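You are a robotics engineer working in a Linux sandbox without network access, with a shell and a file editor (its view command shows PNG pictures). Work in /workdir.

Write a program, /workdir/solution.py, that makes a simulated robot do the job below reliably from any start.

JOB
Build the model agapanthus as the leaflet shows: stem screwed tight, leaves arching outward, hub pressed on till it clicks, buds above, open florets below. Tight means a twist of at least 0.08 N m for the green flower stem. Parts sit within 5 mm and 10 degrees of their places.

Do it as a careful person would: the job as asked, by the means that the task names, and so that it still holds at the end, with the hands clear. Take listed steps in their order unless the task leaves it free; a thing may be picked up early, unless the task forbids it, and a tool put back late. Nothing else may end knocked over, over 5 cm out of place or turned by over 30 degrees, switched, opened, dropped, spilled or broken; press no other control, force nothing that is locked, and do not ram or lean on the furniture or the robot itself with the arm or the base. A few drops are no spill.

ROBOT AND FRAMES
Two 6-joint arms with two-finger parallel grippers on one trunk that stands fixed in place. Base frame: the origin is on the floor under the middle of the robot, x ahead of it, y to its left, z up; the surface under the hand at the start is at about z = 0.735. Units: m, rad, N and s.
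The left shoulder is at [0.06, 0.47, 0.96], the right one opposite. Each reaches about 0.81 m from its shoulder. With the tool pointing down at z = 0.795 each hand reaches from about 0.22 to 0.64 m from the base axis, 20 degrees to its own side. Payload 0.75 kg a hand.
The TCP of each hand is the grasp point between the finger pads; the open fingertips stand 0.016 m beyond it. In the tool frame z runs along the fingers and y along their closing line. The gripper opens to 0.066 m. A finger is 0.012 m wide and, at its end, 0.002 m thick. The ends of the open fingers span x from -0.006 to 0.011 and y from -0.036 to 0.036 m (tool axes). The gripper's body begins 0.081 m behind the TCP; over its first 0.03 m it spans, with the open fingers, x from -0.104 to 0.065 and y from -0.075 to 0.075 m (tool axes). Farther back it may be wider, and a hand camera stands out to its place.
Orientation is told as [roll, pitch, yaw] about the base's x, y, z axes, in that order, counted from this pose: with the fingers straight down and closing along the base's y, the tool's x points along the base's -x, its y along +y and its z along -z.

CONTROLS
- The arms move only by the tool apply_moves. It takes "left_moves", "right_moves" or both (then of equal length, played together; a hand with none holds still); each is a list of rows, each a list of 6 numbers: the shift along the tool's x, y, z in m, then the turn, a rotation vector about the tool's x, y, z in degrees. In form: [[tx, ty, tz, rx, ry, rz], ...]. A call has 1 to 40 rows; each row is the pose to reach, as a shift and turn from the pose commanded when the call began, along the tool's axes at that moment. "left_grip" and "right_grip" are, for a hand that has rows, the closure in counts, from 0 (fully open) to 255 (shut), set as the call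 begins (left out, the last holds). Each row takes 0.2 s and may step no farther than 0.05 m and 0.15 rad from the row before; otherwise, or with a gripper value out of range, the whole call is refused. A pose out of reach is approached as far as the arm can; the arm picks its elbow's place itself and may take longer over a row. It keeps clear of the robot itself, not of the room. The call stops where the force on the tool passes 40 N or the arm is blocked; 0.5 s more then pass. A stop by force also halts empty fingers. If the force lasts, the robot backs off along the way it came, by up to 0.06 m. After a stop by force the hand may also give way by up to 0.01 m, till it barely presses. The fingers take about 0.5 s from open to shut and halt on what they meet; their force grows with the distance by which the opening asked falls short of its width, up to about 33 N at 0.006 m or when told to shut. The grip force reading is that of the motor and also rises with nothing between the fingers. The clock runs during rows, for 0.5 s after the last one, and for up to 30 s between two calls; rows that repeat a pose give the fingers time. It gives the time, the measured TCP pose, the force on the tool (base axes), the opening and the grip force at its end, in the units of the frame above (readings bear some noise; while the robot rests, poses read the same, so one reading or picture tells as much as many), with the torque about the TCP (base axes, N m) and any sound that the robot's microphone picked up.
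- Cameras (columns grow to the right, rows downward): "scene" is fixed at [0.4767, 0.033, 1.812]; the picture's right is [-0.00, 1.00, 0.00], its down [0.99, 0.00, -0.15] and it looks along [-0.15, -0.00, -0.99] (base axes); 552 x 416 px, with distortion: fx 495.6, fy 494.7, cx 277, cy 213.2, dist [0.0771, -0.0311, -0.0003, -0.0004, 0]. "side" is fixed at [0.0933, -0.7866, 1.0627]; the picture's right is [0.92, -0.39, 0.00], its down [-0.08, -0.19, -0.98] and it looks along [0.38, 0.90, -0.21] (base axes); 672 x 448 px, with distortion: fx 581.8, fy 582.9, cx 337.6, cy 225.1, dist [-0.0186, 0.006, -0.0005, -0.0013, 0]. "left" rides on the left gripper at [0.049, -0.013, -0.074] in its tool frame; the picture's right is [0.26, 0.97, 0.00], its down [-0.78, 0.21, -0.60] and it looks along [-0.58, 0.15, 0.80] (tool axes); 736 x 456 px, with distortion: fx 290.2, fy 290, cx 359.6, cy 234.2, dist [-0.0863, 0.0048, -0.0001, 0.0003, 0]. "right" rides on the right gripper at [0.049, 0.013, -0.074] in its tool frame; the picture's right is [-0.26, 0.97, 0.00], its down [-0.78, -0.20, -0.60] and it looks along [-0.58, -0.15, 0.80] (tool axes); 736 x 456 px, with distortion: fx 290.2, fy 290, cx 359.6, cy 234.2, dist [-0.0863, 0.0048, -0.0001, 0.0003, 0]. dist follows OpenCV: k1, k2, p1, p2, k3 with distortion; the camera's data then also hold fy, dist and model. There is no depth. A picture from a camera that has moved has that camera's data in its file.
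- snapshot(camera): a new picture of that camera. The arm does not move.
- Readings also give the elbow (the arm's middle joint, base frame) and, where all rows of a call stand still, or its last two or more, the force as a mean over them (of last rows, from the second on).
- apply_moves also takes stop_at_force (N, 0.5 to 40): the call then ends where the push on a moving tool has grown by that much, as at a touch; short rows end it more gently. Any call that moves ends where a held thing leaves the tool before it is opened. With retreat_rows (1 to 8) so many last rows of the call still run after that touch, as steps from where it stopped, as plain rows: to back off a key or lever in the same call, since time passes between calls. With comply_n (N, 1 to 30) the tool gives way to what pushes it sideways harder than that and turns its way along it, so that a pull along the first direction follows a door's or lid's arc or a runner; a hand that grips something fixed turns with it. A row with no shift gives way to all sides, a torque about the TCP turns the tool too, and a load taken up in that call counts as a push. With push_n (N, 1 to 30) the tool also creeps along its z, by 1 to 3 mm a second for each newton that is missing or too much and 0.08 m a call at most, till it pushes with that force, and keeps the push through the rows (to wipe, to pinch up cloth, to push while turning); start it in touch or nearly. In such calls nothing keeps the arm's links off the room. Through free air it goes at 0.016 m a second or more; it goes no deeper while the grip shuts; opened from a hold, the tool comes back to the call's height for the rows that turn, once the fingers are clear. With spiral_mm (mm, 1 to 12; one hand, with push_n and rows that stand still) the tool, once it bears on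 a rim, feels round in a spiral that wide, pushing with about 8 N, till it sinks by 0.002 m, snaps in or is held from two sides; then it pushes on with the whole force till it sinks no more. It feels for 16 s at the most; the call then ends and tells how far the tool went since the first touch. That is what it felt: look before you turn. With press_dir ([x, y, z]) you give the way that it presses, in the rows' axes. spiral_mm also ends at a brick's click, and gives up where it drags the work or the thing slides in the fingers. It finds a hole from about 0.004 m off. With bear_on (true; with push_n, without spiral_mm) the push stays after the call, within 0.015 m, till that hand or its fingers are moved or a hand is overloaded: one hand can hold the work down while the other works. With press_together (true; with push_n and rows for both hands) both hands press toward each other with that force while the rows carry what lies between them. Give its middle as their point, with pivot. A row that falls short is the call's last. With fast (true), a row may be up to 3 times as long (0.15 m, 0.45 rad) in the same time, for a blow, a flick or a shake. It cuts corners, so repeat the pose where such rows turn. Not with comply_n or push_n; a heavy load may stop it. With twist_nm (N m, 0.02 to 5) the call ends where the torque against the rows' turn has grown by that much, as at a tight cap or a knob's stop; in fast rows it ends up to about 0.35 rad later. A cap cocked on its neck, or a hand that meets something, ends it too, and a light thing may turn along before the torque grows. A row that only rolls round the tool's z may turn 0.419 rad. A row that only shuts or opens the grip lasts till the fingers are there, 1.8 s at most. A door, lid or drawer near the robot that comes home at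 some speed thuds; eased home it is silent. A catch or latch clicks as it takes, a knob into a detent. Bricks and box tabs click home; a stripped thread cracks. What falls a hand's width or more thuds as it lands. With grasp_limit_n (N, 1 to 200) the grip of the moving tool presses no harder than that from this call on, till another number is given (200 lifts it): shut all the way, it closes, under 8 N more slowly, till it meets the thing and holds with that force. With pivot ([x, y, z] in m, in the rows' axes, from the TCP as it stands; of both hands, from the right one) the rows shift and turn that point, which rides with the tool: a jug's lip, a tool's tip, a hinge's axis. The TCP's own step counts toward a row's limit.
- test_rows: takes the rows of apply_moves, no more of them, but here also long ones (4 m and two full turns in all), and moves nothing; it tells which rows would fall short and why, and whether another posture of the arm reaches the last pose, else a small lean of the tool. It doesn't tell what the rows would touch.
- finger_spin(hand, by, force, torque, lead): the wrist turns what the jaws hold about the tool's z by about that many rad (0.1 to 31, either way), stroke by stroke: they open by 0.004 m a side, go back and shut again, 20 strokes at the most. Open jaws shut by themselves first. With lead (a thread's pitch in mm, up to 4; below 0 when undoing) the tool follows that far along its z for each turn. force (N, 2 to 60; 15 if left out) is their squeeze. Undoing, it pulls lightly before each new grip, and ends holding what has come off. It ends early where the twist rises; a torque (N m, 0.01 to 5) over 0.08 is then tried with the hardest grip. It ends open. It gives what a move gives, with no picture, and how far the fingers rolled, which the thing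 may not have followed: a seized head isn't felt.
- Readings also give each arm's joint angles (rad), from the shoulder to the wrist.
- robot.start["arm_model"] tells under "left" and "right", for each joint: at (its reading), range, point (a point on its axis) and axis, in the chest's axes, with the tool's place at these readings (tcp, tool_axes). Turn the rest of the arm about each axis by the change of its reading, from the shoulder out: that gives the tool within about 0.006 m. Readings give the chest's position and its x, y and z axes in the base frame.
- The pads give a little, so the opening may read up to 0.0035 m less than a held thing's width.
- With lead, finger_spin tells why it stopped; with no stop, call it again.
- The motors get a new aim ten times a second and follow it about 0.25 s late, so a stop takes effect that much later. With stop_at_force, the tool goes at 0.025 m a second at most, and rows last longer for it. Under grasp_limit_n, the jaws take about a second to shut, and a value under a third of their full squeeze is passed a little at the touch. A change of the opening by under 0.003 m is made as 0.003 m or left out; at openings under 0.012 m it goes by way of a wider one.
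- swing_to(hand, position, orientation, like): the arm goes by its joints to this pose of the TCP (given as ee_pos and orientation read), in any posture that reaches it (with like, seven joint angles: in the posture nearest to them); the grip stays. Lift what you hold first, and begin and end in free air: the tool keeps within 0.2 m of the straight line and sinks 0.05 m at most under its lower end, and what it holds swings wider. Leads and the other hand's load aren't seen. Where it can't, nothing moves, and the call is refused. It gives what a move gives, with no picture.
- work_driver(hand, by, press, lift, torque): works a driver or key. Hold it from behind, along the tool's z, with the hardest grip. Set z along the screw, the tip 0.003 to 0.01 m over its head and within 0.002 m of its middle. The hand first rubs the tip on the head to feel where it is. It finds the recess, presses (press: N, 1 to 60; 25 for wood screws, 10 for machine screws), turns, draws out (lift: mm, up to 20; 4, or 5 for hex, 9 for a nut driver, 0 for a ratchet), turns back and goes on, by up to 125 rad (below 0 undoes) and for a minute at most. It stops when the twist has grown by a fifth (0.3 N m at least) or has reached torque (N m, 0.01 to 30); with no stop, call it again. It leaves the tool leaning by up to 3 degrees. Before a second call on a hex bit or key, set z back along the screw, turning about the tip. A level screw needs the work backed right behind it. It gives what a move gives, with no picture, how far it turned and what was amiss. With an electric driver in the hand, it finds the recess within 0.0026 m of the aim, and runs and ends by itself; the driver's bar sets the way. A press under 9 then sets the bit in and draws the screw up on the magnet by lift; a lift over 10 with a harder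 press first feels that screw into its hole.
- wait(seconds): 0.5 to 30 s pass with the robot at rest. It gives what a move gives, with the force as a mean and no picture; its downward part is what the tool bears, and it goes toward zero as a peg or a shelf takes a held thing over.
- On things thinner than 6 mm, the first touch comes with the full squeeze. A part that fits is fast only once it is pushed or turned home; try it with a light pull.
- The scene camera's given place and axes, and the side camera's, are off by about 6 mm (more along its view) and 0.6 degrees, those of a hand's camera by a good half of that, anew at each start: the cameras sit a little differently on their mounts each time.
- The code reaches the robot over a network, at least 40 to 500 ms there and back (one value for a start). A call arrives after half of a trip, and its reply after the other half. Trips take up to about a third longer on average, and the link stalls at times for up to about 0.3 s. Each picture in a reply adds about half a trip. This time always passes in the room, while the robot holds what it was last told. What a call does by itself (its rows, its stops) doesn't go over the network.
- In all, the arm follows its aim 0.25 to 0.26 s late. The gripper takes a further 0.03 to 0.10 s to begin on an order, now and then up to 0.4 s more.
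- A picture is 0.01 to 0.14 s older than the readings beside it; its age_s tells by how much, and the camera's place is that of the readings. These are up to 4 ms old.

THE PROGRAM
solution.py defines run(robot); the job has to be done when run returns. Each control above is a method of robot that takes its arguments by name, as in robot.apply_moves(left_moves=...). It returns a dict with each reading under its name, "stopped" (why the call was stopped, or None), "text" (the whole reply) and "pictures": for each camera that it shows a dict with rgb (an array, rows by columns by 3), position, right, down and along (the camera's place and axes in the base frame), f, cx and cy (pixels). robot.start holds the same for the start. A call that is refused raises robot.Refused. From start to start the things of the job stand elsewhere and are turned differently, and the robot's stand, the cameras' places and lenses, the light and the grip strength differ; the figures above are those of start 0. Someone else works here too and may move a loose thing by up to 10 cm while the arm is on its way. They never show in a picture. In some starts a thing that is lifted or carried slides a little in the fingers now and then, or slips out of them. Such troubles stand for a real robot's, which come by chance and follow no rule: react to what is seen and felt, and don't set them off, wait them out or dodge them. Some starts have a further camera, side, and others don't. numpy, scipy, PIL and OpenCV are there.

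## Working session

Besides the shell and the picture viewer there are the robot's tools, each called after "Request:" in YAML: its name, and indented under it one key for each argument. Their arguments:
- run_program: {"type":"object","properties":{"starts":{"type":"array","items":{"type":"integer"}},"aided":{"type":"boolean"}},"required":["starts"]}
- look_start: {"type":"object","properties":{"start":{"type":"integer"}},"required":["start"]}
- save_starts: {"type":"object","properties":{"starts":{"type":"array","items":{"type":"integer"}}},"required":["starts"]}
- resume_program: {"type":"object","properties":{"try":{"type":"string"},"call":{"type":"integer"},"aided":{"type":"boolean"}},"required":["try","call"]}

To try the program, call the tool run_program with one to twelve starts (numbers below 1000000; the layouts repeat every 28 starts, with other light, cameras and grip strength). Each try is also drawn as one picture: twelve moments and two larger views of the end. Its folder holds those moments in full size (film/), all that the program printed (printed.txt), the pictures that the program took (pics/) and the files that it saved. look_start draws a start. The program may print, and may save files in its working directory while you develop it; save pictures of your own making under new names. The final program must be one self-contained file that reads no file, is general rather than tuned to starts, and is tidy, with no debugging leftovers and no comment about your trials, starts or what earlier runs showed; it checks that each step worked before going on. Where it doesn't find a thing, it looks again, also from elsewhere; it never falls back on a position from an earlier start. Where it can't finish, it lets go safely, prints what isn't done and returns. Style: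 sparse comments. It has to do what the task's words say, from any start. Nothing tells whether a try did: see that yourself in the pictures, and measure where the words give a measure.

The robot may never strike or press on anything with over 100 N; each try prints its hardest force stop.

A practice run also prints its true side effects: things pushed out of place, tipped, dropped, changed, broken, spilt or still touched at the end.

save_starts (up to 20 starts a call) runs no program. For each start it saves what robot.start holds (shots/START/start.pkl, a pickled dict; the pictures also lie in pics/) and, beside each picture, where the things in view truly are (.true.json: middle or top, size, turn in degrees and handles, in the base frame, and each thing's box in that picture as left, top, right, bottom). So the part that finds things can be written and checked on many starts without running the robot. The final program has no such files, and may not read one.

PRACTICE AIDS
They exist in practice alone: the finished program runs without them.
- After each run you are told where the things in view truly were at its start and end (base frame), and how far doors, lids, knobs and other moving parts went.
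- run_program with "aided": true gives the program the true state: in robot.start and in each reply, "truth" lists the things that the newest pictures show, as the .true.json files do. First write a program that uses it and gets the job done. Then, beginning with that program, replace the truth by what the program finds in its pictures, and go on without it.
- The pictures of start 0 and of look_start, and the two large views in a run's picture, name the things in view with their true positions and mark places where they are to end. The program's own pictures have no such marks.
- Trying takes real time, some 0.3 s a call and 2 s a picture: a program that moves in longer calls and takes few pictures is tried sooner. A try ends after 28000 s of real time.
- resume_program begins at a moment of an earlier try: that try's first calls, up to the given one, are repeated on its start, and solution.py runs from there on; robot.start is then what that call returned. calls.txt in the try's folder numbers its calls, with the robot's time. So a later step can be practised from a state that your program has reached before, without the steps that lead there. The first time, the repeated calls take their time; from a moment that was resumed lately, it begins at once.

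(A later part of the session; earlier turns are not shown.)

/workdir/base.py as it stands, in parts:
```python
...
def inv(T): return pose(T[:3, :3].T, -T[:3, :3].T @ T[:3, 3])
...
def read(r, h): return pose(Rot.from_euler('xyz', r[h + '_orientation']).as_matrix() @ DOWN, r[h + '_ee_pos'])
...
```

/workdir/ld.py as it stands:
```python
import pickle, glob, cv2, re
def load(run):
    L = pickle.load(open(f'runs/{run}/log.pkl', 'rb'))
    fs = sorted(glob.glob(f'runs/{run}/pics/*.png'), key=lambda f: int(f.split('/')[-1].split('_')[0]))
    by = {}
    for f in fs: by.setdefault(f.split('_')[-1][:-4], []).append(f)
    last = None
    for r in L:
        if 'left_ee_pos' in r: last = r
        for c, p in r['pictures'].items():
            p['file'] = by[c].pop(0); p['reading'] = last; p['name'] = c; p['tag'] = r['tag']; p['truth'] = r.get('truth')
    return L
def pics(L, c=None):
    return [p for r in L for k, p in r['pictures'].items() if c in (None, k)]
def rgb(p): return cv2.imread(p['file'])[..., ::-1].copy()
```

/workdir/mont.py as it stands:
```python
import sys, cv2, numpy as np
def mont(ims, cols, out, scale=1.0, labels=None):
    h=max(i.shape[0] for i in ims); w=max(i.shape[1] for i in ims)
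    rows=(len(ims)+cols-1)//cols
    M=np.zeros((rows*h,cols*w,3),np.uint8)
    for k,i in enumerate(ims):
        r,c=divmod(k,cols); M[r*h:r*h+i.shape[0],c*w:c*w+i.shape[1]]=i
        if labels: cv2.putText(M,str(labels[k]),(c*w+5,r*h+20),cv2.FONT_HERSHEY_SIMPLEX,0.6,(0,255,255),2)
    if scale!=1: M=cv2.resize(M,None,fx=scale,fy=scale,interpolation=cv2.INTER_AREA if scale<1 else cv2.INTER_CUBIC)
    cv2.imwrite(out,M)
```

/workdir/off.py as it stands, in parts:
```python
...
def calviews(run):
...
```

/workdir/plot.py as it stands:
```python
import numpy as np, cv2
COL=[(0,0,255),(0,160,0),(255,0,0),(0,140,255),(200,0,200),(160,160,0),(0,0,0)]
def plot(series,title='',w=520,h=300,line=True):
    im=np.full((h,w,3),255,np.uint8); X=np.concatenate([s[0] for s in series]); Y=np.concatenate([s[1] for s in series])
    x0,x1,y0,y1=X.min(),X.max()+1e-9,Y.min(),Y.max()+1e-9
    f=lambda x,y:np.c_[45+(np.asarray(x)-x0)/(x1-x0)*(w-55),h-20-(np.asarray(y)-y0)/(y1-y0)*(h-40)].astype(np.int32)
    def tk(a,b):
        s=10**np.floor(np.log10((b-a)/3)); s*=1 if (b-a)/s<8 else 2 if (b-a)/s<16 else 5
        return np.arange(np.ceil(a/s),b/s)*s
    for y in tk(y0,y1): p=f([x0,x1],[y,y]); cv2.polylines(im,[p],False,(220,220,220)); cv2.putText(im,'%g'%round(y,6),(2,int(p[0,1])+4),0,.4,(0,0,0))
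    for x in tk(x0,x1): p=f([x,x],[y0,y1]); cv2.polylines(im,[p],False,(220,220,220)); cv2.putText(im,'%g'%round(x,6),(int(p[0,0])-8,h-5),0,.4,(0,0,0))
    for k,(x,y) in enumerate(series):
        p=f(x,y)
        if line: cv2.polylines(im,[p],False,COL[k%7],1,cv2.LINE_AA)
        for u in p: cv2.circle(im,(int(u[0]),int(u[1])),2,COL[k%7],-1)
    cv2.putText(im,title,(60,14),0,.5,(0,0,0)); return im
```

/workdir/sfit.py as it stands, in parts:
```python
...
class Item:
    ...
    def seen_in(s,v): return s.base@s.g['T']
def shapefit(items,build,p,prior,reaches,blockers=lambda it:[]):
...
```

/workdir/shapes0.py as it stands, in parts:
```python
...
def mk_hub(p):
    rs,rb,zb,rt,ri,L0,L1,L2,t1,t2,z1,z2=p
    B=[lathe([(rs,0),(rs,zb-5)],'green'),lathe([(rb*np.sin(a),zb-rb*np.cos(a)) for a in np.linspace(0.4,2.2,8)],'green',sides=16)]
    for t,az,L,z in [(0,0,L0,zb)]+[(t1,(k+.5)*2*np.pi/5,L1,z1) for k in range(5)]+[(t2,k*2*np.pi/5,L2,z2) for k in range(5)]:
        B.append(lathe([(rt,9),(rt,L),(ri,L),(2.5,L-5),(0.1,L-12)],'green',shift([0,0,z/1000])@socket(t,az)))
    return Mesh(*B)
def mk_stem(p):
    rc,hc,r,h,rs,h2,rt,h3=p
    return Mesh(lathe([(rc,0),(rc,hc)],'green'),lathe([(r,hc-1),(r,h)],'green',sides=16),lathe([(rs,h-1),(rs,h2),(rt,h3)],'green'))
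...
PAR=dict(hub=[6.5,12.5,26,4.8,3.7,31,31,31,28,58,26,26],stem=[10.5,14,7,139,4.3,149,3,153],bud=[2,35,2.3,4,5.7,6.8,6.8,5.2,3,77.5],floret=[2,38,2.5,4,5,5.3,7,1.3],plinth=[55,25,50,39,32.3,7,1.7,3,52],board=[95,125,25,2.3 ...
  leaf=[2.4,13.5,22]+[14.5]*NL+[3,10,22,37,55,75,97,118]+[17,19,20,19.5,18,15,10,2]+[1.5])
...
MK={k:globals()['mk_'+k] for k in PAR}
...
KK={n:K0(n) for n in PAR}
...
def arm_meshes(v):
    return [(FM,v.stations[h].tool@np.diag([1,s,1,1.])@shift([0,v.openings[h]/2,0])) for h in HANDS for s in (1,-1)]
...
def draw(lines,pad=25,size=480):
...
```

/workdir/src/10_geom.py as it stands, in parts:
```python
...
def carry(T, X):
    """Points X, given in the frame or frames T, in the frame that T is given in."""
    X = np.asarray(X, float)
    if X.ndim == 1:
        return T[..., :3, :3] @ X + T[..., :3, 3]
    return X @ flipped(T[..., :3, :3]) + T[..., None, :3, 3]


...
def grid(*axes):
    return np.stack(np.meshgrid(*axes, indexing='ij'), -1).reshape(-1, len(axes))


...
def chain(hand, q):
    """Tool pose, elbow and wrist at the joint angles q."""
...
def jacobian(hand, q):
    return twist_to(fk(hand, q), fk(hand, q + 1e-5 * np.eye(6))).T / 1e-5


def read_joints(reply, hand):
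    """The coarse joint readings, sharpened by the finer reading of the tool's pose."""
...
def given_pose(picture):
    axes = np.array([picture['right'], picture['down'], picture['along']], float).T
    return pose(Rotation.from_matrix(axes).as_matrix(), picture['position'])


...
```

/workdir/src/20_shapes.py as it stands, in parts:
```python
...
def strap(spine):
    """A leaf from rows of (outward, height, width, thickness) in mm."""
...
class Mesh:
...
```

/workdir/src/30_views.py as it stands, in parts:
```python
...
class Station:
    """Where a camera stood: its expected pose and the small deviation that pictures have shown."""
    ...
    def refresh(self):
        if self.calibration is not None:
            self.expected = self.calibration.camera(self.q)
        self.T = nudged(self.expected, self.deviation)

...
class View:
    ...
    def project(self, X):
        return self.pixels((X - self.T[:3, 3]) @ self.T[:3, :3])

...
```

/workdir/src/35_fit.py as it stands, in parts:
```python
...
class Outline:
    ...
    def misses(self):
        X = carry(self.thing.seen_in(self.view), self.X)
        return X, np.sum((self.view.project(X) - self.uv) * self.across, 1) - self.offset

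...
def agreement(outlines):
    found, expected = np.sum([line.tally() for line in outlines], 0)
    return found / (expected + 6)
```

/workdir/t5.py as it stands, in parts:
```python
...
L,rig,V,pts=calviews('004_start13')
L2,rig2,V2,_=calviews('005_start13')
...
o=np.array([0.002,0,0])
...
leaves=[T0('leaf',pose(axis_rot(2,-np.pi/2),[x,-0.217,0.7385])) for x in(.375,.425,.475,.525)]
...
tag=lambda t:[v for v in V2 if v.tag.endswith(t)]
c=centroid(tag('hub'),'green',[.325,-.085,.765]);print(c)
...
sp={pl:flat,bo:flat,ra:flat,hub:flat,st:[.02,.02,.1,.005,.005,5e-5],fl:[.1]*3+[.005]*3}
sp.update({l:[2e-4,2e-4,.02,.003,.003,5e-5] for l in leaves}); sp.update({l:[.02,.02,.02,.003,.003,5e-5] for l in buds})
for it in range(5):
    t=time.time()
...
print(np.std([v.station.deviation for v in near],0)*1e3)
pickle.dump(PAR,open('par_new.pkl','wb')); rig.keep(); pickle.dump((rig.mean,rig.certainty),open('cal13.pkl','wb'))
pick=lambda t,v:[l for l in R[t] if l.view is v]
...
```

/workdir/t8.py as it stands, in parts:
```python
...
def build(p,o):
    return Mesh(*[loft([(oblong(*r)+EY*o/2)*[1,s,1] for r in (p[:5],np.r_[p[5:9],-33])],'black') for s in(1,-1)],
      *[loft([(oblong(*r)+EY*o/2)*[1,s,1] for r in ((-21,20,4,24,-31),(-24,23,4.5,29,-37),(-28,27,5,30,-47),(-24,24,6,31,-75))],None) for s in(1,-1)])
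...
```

View /workdir/v/a.png

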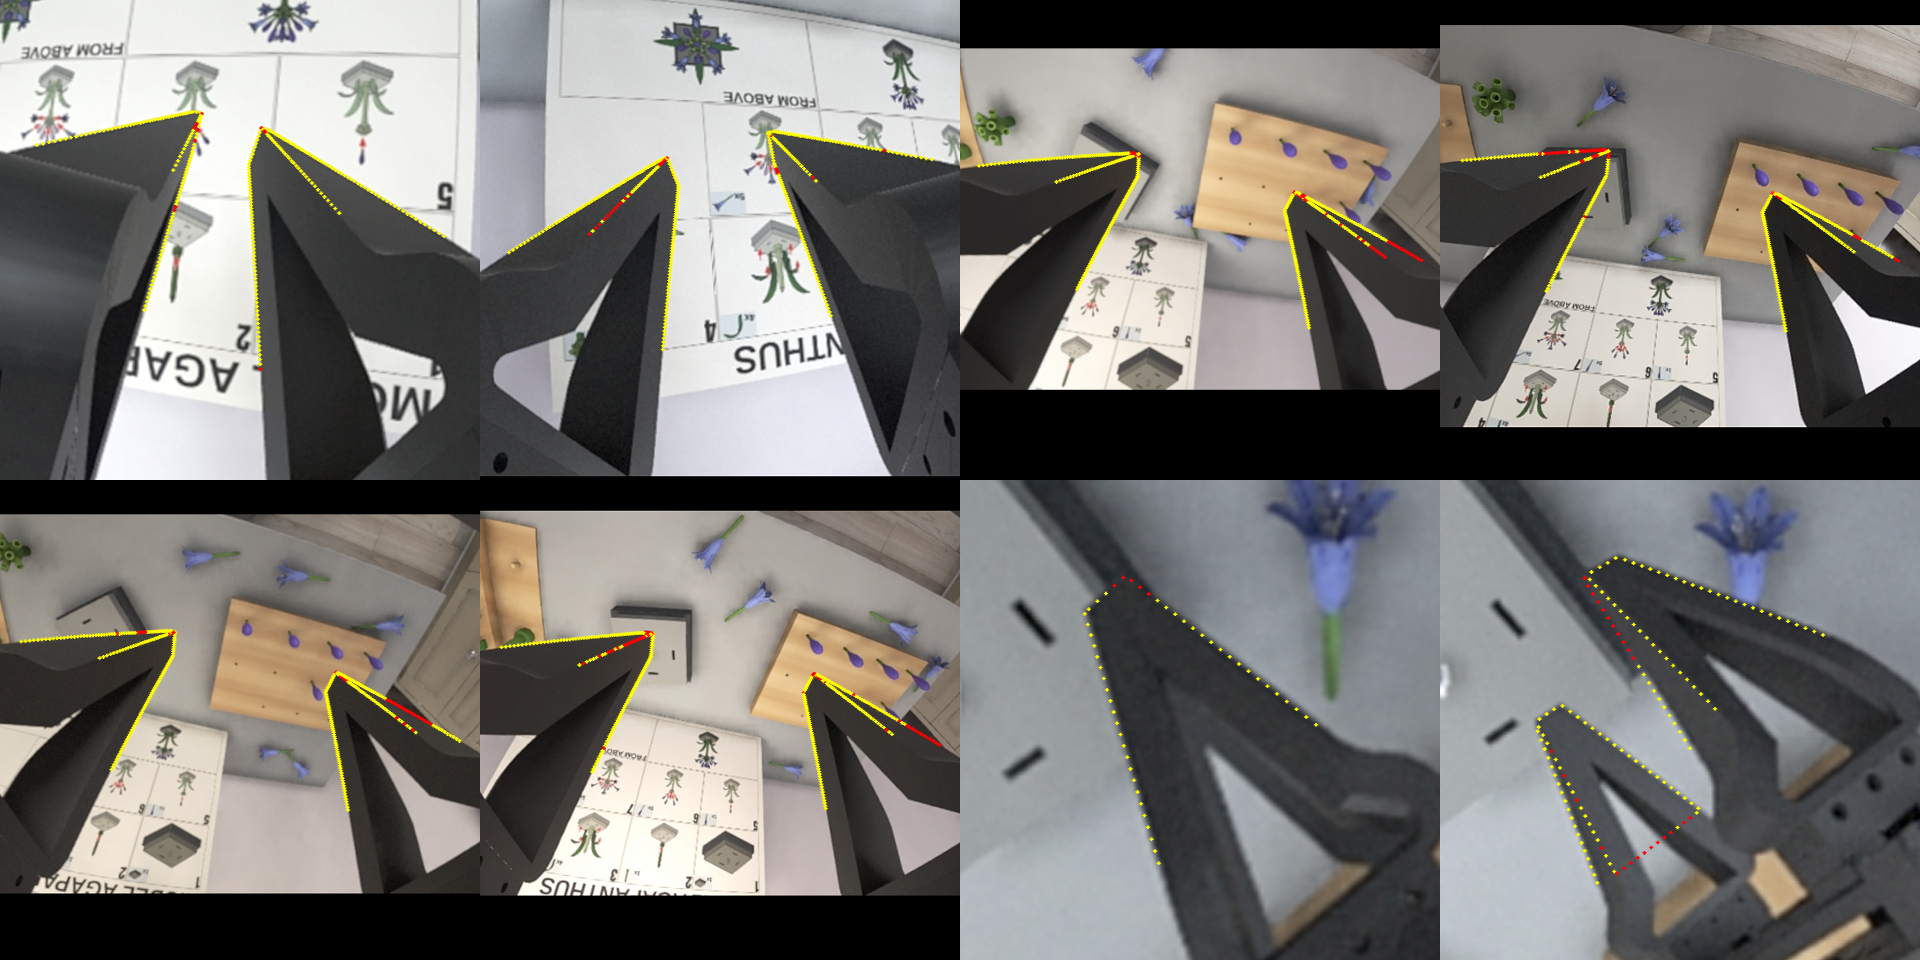

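```bash
cd /workdir; cat > t9.py <<'E'
import shapes0, pickle, numpy as np
shapes0.PAR.update(pickle.load(open('par_new.pkl','rb'))); shapes0.PAR['stem']=[12.4,13.7,6.6,137,3.85,144,2.5,150]
for n in shapes0.PAR: shapes0.KK[n].mesh=shapes0.MK[n](np.array(shapes0.PAR[n]))
src=open('t5.py').read(); exec(src[:src.index('for it in range(5)')])
from sfit import shapefit, Item
rig.mean,rig.certainty=pickle.load(open('cal13.pkl','rb'))
for h,e in zip(HANDS,rig.mean.reshape(2,18)): rig.arms[h].set(e.copy())
for v in V+V2:
    for s in v.stations.values(): s.refresh()
fit(rig,sp,far+near,[],(12,6,3))
def go(th,views,build,p0,prior,s):
    items=[]
    for t in th:
        g=dict(T=t.T,s=s)
        for v in views: i=Item(g,v); i.t=t; items.append(i)
    p,l=shapefit(items,lambda p,a:build(p),p0,prior,(6,6,4,3,3,2,2),lambda it:arm_meshes(it.view)+[(o.mesh,o.T) for o in sp if o is not it.t])
    print(p.round(2).tolist(),agreement(l),items[0].g['T'][:3,3],items[0].g['T'][:3,2]); return l
lh=go([hub],tag('hub'),lambda p:mk_hub([p[0],p[1],p[2],p[3],p[4],p[5],p[5],p[5],p[6],p[7],p[2],p[2]]),[7.2,13,26.5,4.6,3.7,27.2,31,63],[.3]*6+[.02]*2,flat)
ls=go([st],tag('stem')+tag('foot')+tag('leaf'),lambda p:mk_stem(p),[12.4,13.7,6.6,136,3.85,146,2.5,149],[.3]*6+[3,.3],sp[st])
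def leaf(p):
    an=np.radians(p[9:15]); x=np.cumsum(p[3:9]*np.sin(an)); z=p[2]+np.cumsum(p[3:9]*np.cos(an))
    return Mesh(strap([(0,0,p[1],p[0]),(0,p[2],p[1],p[0])]+[(a,b,c,p[0]+(p[21]-p[0])*(k+1)/6) for k,(a,b,c) in enumerate(zip(x,z,p[15:21]))]))
ll=go(leaves,tag('leaf')+tag('stem')+tag('foot'),leaf,[2.7,15,21.6]+[19]*6+[1,15.5,32.6,55.5,80,105]+[18,20,20,18,12.7,2]+[1.6],[1]*3+[.5]*6+[.02]*6+[.3]*6+[1],sp[leaves[0]])
def crop(l,X,r=45):
    v=l.view; c=v.project(carry(l.thing.seen_in(v),X)); s=240/r
    im=cv2.warpAffine((255*(v.rgb[...,::-1]/255.)**0.6).astype(np.uint8),np.array([[s,0,240-s*c[0]],[0,s,240-s*c[1]]]),(480,480),flags=cv2.INTER_CUBIC)
    for u in (v.project(l.misses()[0])-c)*s+240: cv2.circle(im,(int(u[0]),int(u[1])),1,(0,255,255),-1)
    return im
mont([draw([lh[k]]) for k in (0,1,4,5)]+[crop(ls[k],[0,0,.14]) for k in (0,1,2)]+[crop(ls[len(tag('stem'))],[0,0,0.01])]+[draw([ll[k]]) for k in (0,2,3,5)],4,'v/a.png')
E
python t9.py
```

```text
[ 0.3239 -0.0707  0.7699]
[np.float64(0.93), np.float64(0.92), np.float64(0.29), np.float64(0.26), np.float64(0.29), np.float64(0.32)]
[7.32, 12.94, 27.53, 4.61, 3.72, 26.88, 31.88, 61.99] 0.9341216216216216 [ 0.3234 -0.0715  0.7347] [-0.0002  0.0001  1.    ]
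[12.43, 13.36, 6.6, 134.46, 3.91, 142.41, 2.53, 145.23] 0.9899799599198397 [ 0.5048 -0.1594  0.7388] [ 0.0012 -0.0031  1.    ]
[2.85, 15.0, 20.86, 18.45, 20.5, 20.75, 20.78, 19.5, 17.04, 1.05, 15.28, 32.48, 55.6, 79.19, 103.9, 18.03, 20.02, 20.02, 18.1, 13.14, 3.08, 1.72] 0.9612259970457903 [ 0.3747 -0.2171  0.7387] [0.     0.0002 1.    ]Traceback (most recent call last):
  File "/workdir/t9.py", line 29, in <module>
    mont([draw([lh[k]]) for k in (0,1,4,5)]+[crop(ls[k],[0,0,.14]) for k in (0,1,2)]+[crop(ls[len(tag('stem'))],[0,0,0.01])]+[draw([ll[k]]) for k in (0,2,3,5)],4,'v/a.png')
                ~~^^^
IndexError: list index out of range
```

View /workdir/v/a.png

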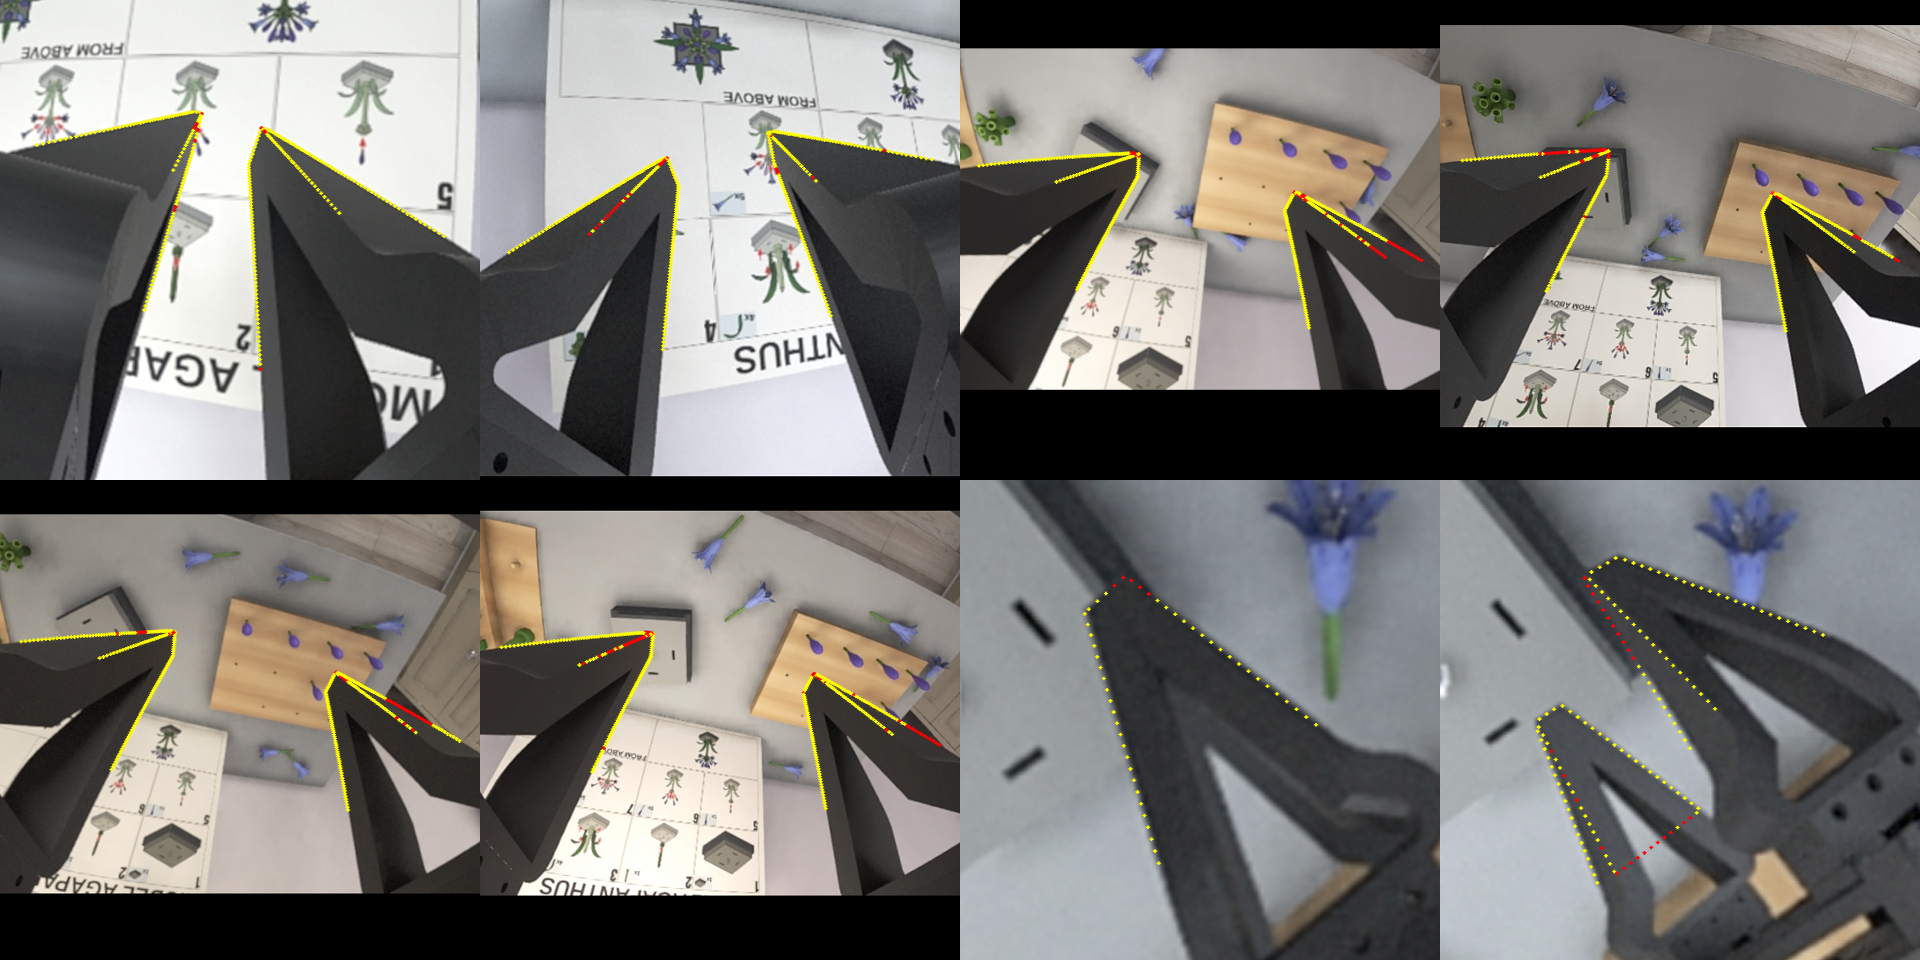

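```bash
cd /workdir; sed -i 's/for k in (0,1,4,5)\]/for k in (0,1,4,3)]/' t9.py; python t9.py; python - <<'E'
import cv2
a=cv2.imread('/workdir/v/a.png'); cv2.imwrite('/workdir/v/a.png',cv2.resize(a,None,fx=.75,fy=.75,interpolation=cv2.INTER_AREA))
E
```

```text
[ 0.3239 -0.0707  0.7699]
[np.float64(0.93), np.float64(0.92), np.float64(0.29), np.float64(0.26), np.float64(0.29), np.float64(0.32)]
[7.32, 12.94, 27.53, 4.61, 3.72, 26.88, 31.88, 61.99] 0.9341216216216216 [ 0.3234 -0.0715  0.7347] [-0.0002  0.0001  1.    ]
[12.43, 13.36, 6.6, 134.46, 3.91, 142.41, 2.53, 145.23] 0.9899799599198397 [ 0.5048 -0.1594  0.7388] [ 0.0012 -0.0031  1.    ]
[2.85, 15.0, 20.86, 18.45, 20.5, 20.75, 20.78, 19.5, 17.04, 1.05, 15.28, 32.48, 55.6, 79.19, 103.9, 18.03, 20.02, 20.02, 18.1, 13.14, 3.08, 1.72] 0.9612259970457903 [ 0.3747 -0.2171  0.7387] [0.     0.0002 1.    ]
```

View /workdir/v/a.png

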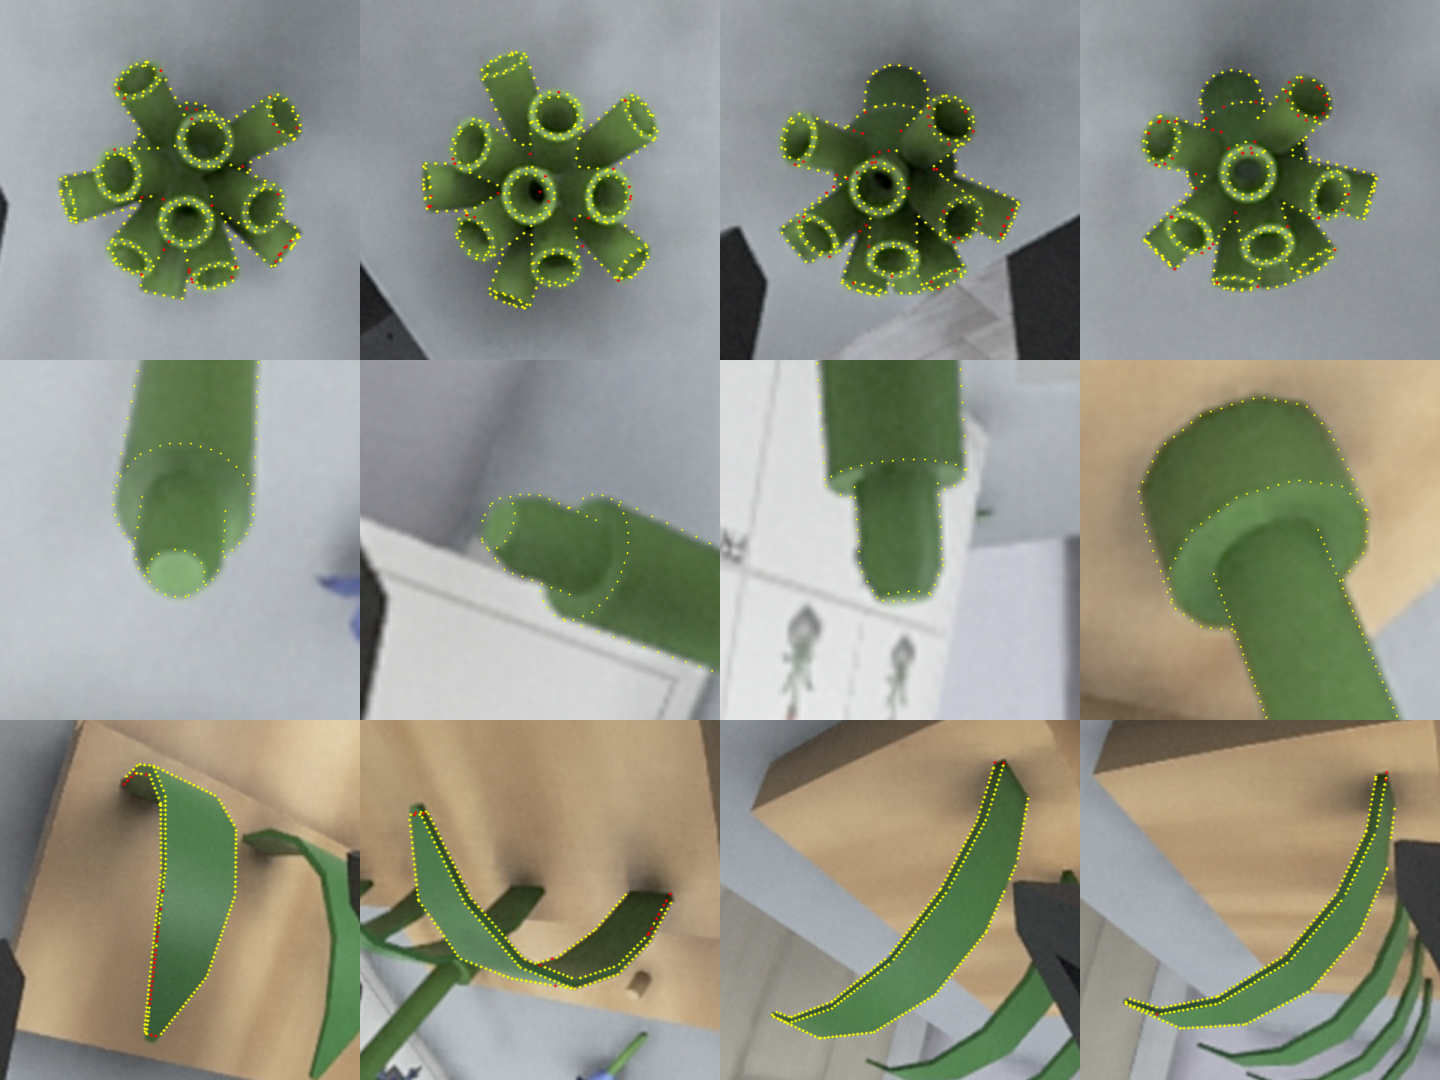

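```bash
cd /workdir
cat > t10.py <<'E'
from off import *
from plot import plot
def load_(h,q):
    def ht(q):
        T,e,w=chain(h,q); return 0.35*e[...,2]+0.55*w[...,2]+0.45*T[...,2,3]
    return (ht(q+1e-5*np.eye(6))-ht(q))/1e-5
S={j:[] for j in range(6)}
for s in (0,6,13):
    L=pickle.load(open(f'runs/004_start{s}/log.pkl','rb')); L=[r for r in L if 'qcmd' in r]
    for h in HANDS:
        R=[(r['qcmd'][h],read_joints(r,h)) for r in L if h in r['qcmd']]
        c,q=np.array(R).transpose(1,0,2); d=np.diff(q,axis=0); c,q=c[1:],q[1:]; ld=np.array([load_(h,x) for x in q]); out=[]
        for j in range(6):
            m=(np.abs(d[:,j])>0.03)&(np.abs(q[:,4])>0.5); sg=np.sign(d[m,j]); y=(q-c)[m,j]*1e3
            A=np.c_[sg*0+1,ld[m,j],-sg]; x=np.linalg.lstsq(A,y,rcond=None)[0]; out.append(f'{x.round(0)} {np.std(A@x-y):.1f}')
            S[j].append((ld[m,j]+(0.1*sg if j in(0,5) else 0),y))
        print(s,h[0],' | '.join(out))
E
python t10.py
cat > t11.py <<'E'
from off import *
L2,rig,V2,_=calviews('005_start13')
Sv=[v for v in V2 if v.tag.endswith('shelf')]
for s in (0,3,4,13,9,12):
    r=pickle.load(open(f'shots/{s}/start.pkl','rb'))
    if 'side' in r['pictures']: print(s,r['pictures']['side']['position'])
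r=pickle.load(open(f'shots/13/start.pkl','rb'))
for c in r['pictures']:
    if c not in HANDS: p=r['pictures'][c]; Sv.append(View(p,c,{c:Station((1,1),given_pose(p))},{}))
def box(x0,x1,y0,y1,z0,z1):
    t=np.linspace(0,1,60); return np.concatenate([grid(x0+(x1-x0)*t,(y0,y1),(z0,z1)),grid((x0,x1),y0+(y1-y0)*t,(z0,z1)),grid((x0,x1),(y0,y1),z0+(z1-z0)*t[::4])])
P=np.r_[box(.26,.76,-.42,.547,.7349,.735),box(.6,.85,-.42,.547,1.3,1.32)]
ims=[]
for v in Sv[-6:]:
    im=(255*(v.rgb[...,::-1]/255.)**0.7).astype(np.uint8).copy(); l=carry(inv(v.T),P)
    for u in v.project(P[l[:,2]>.05]): cv2.circle(im,(int(u[0]),int(u[1])),1,(0,0,255),-1)
    ims.append(im); print(v.name,v.T[:3,3])
mont(ims,2,'v/a.png')
E
python t11.py
```

```text
0 l [-1.  0.  3.] 2.6 | [  4. -31.  16.] 3.0 | [ -2. -28.   8.] 3.5 | [  -0. -120.    4.] 3.5 | [  1. -74.   5.] 2.9 | [-2.  0.  4.] 6.3
0 r [1. 0. 3.] 2.1 | [ -4. -50.  22.] 3.1 | [-15. -71.   8.] 5.6 | [ -1. -92.   3.] 3.0 | [ 1. -2.  5.] 4.2 | [0. 0. 6.] 3.0
6 l [1. 0. 3.] 2.6 | [  1. -39.  16.] 3.0 | [16. 35. 10.] 3.3 | [  1. -62.   3.] 3.4 | [ -0. -26.   4.] 3.0 | [1. 0. 4.] 4.7
6 r [-0.  0.  4.] 2.0 | [-11. -60.  20.] 4.1 | [ 39. 100.   8.] 5.7 | [ -0. -90.   3.] 3.1 | [  -2. -104.    2.] 4.7 | [0. 0. 4.] 4.1
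13 l [1. 0. 3.] 1.6 | [  4. -33.  16.] 2.8 | [ 4. -7. 10.] 2.9 | [  0. -78.   3.] 3.2 | [  1. -52.   4.] 2.9 | [-0.  0.  5.] 3.0
13 r [1. 0. 3.] 1.7 | [-10. -62.  21.] 3.3 | [11. 16.  9.] 4.0 | [ -1. -92.   3.] 3.1 | [  1. -71.   4.] 3.8 | [0. 0. 3.] 2.6
0 [ 0.0933 -0.7866  1.0627]
3 [ 0.0743 -0.7078  1.1771]
4 [0.0988 0.8229 1.0544]
13 [0.0274 0.8297 1.2714]
9 [ 0.1466 -0.7678  1.1759]
12 [ 0.1811 -0.6521  1.2158]
left [0.4133 0.4189 1.1289]
left [0.3433 0.3205 1.274 ]
scene [0.4887 0.2112 1.7969]
side [0.0274 0.8297 1.2714]
```

View /workdir/v/a.png

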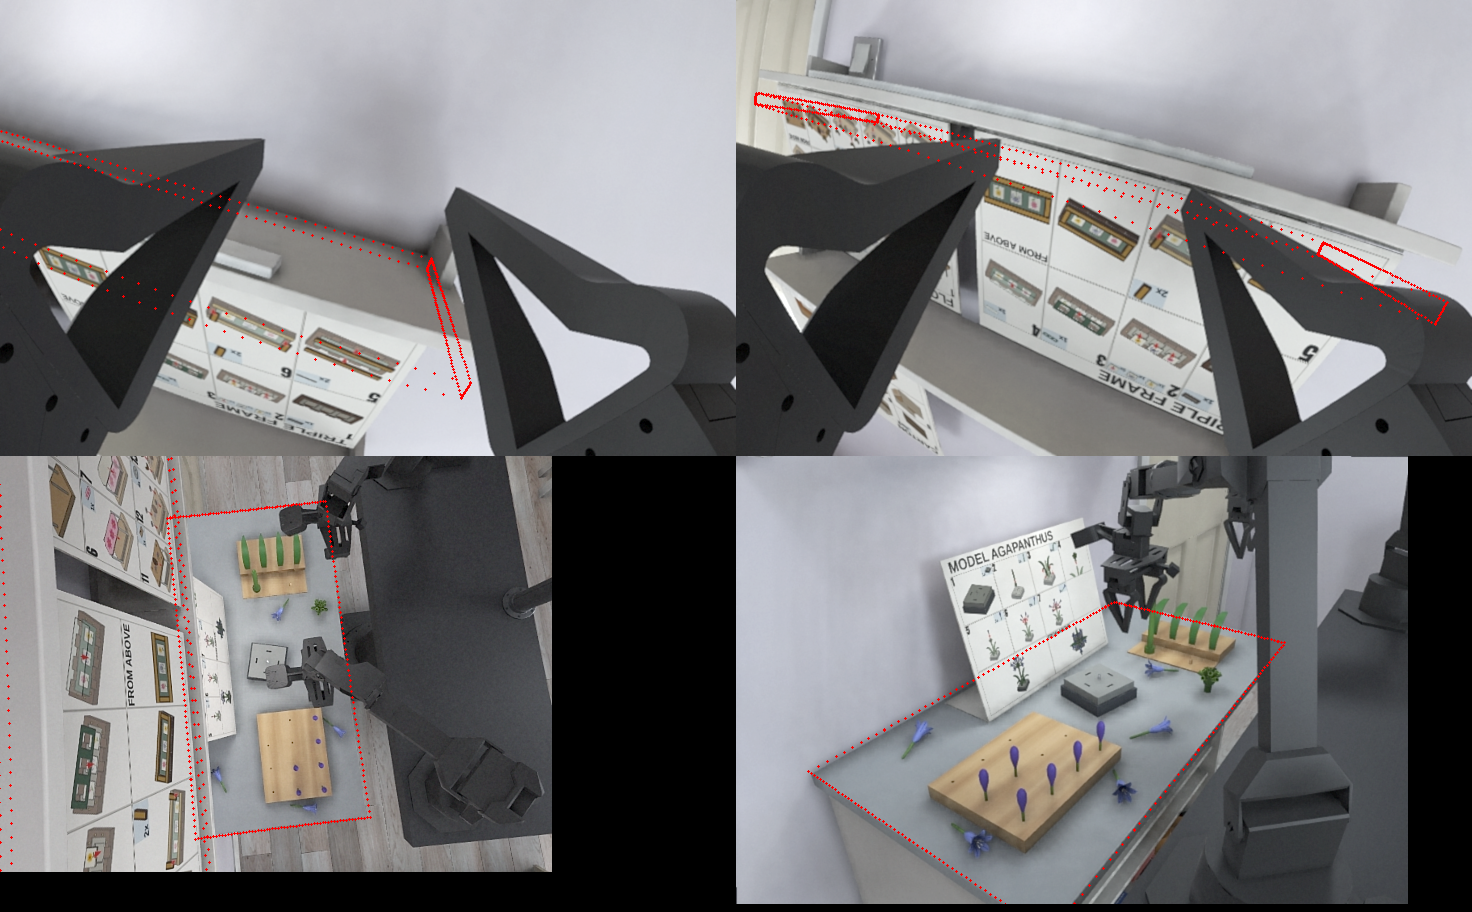

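```bash
cd /workdir; cat > t12.py <<'E'
from off import *
for s in (0,6):
    L=[r for r in pickle.load(open(f'runs/006_start{s}/log.pkl','rb')) if r['tag']=='stair']
    for h in HANDS:
        q=np.array([read_joints(r,h) for r in L]); c=np.array([r['qcmd'][h] for r in L])
        tau=np.array([jacobian(h,x).T@np.r_[r[h+'_ft_torque'],r[h+'_force']] for x,r in zip(q,L)])
        print(s,h,'kp',np.array([np.polyfit((q-c)[:,j],tau[:,j],1)[0] for j in range(6)]).round(0),'corr',np.array([np.corrcoef((q-c)[:,j],tau[:,j])[0,1] for j in range(6)]).round(2),'tau 10/90',np.percentile(tau,10,0).round(2),np.percentile(tau,90,0).round(2))
print(L[-1]['text'])
from plot import plot
ims=[plot([(np.arange(len(q)),tau[:,j]),(np.arange(len(q)),(q-c)[:,j]*[43,265,227,78,37,10.4][j])],f'tau{j}',560,300) for j in range(6)]
mont(ims,3,'v/a.png')
E
python t12.py
```

```text
0 left kp [35. 35. 34.  0. 51.  4.] corr [0.17 0.75 0.15 0.   0.43 0.54] tau 10/90 [-0.6  -0.69 -0.89 -0.16 -0.46 -0.04] [0.54 1.06 1.16 0.09 0.68 0.03]
0 right kp [ 12.  27. -31.   0.  26.   2.] corr [ 0.07  0.74 -0.15  0.01  0.19  0.28] tau 10/90 [-0.42 -0.65 -0.89 -0.13 -0.68 -0.04] [0.44 1.05 0.84 0.07 0.51 0.02]
6 left kp [18. 34. 31.  0. 36.  4.] corr [0.12 0.67 0.12 0.01 0.27 0.57] tau 10/90 [-0.54 -0.88 -1.31 -0.16 -0.77 -0.04] [0.39 1.17 1.27 0.09 0.59 0.03]
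6 right kp [39. 37. 40.  2. 35.  2.] corr [0.27 0.78 0.16 0.07 0.28 0.25] tau 10/90 [-0.42 -1.06 -0.98 -0.13 -0.6  -0.03] [0.34 1.24 1.16 0.08 0.59 0.03]
t: 87.1
left_ee_pos: [0.5802, 0.145, 1.0454]
left_orientation: [-0.635, -0.408, 0.138]
left_force: [-3.8, 1.5, -0.9]
left_ft_torque: [-0.01, -0.13, 0.05]
left_opening: 0.066
left_gripper_force: 0.0
left_joint angles: [0.456, 0.478, 0.0, 1.112, 0.408, 0.915, 0.312]
left_elbow: [0.2319, 0.3861, 1.1988]
right_ee_pos: [0.655, -0.3222, 1.0461]
right_orientation: [0.632, -0.409, -0.452]
right_force: [-4.1, -0.9, -0.1]
right_ft_torque: [-0.04, -0.06, -0.06]
right_opening: 0.066
right_gripper_force: 0.1
right_joint angles: [0.143, 0.478, 0.0, 1.11, 0.401, 0.916, 0.318]
right_elbow: [0.2489, -0.4431, 1.1991]
left joints allow a turn about the tool's z of: [3.316, -2.618]
right joints allow a turn about the tool's z of: [2.618, -3.316]
chest position: [0.0, 0.0001, 0.9601]
chest axes: [[1.0, 0.0, 0.0], [0.0, 1.0, 0.0], [0.0, 0.0, 1.0]]
```

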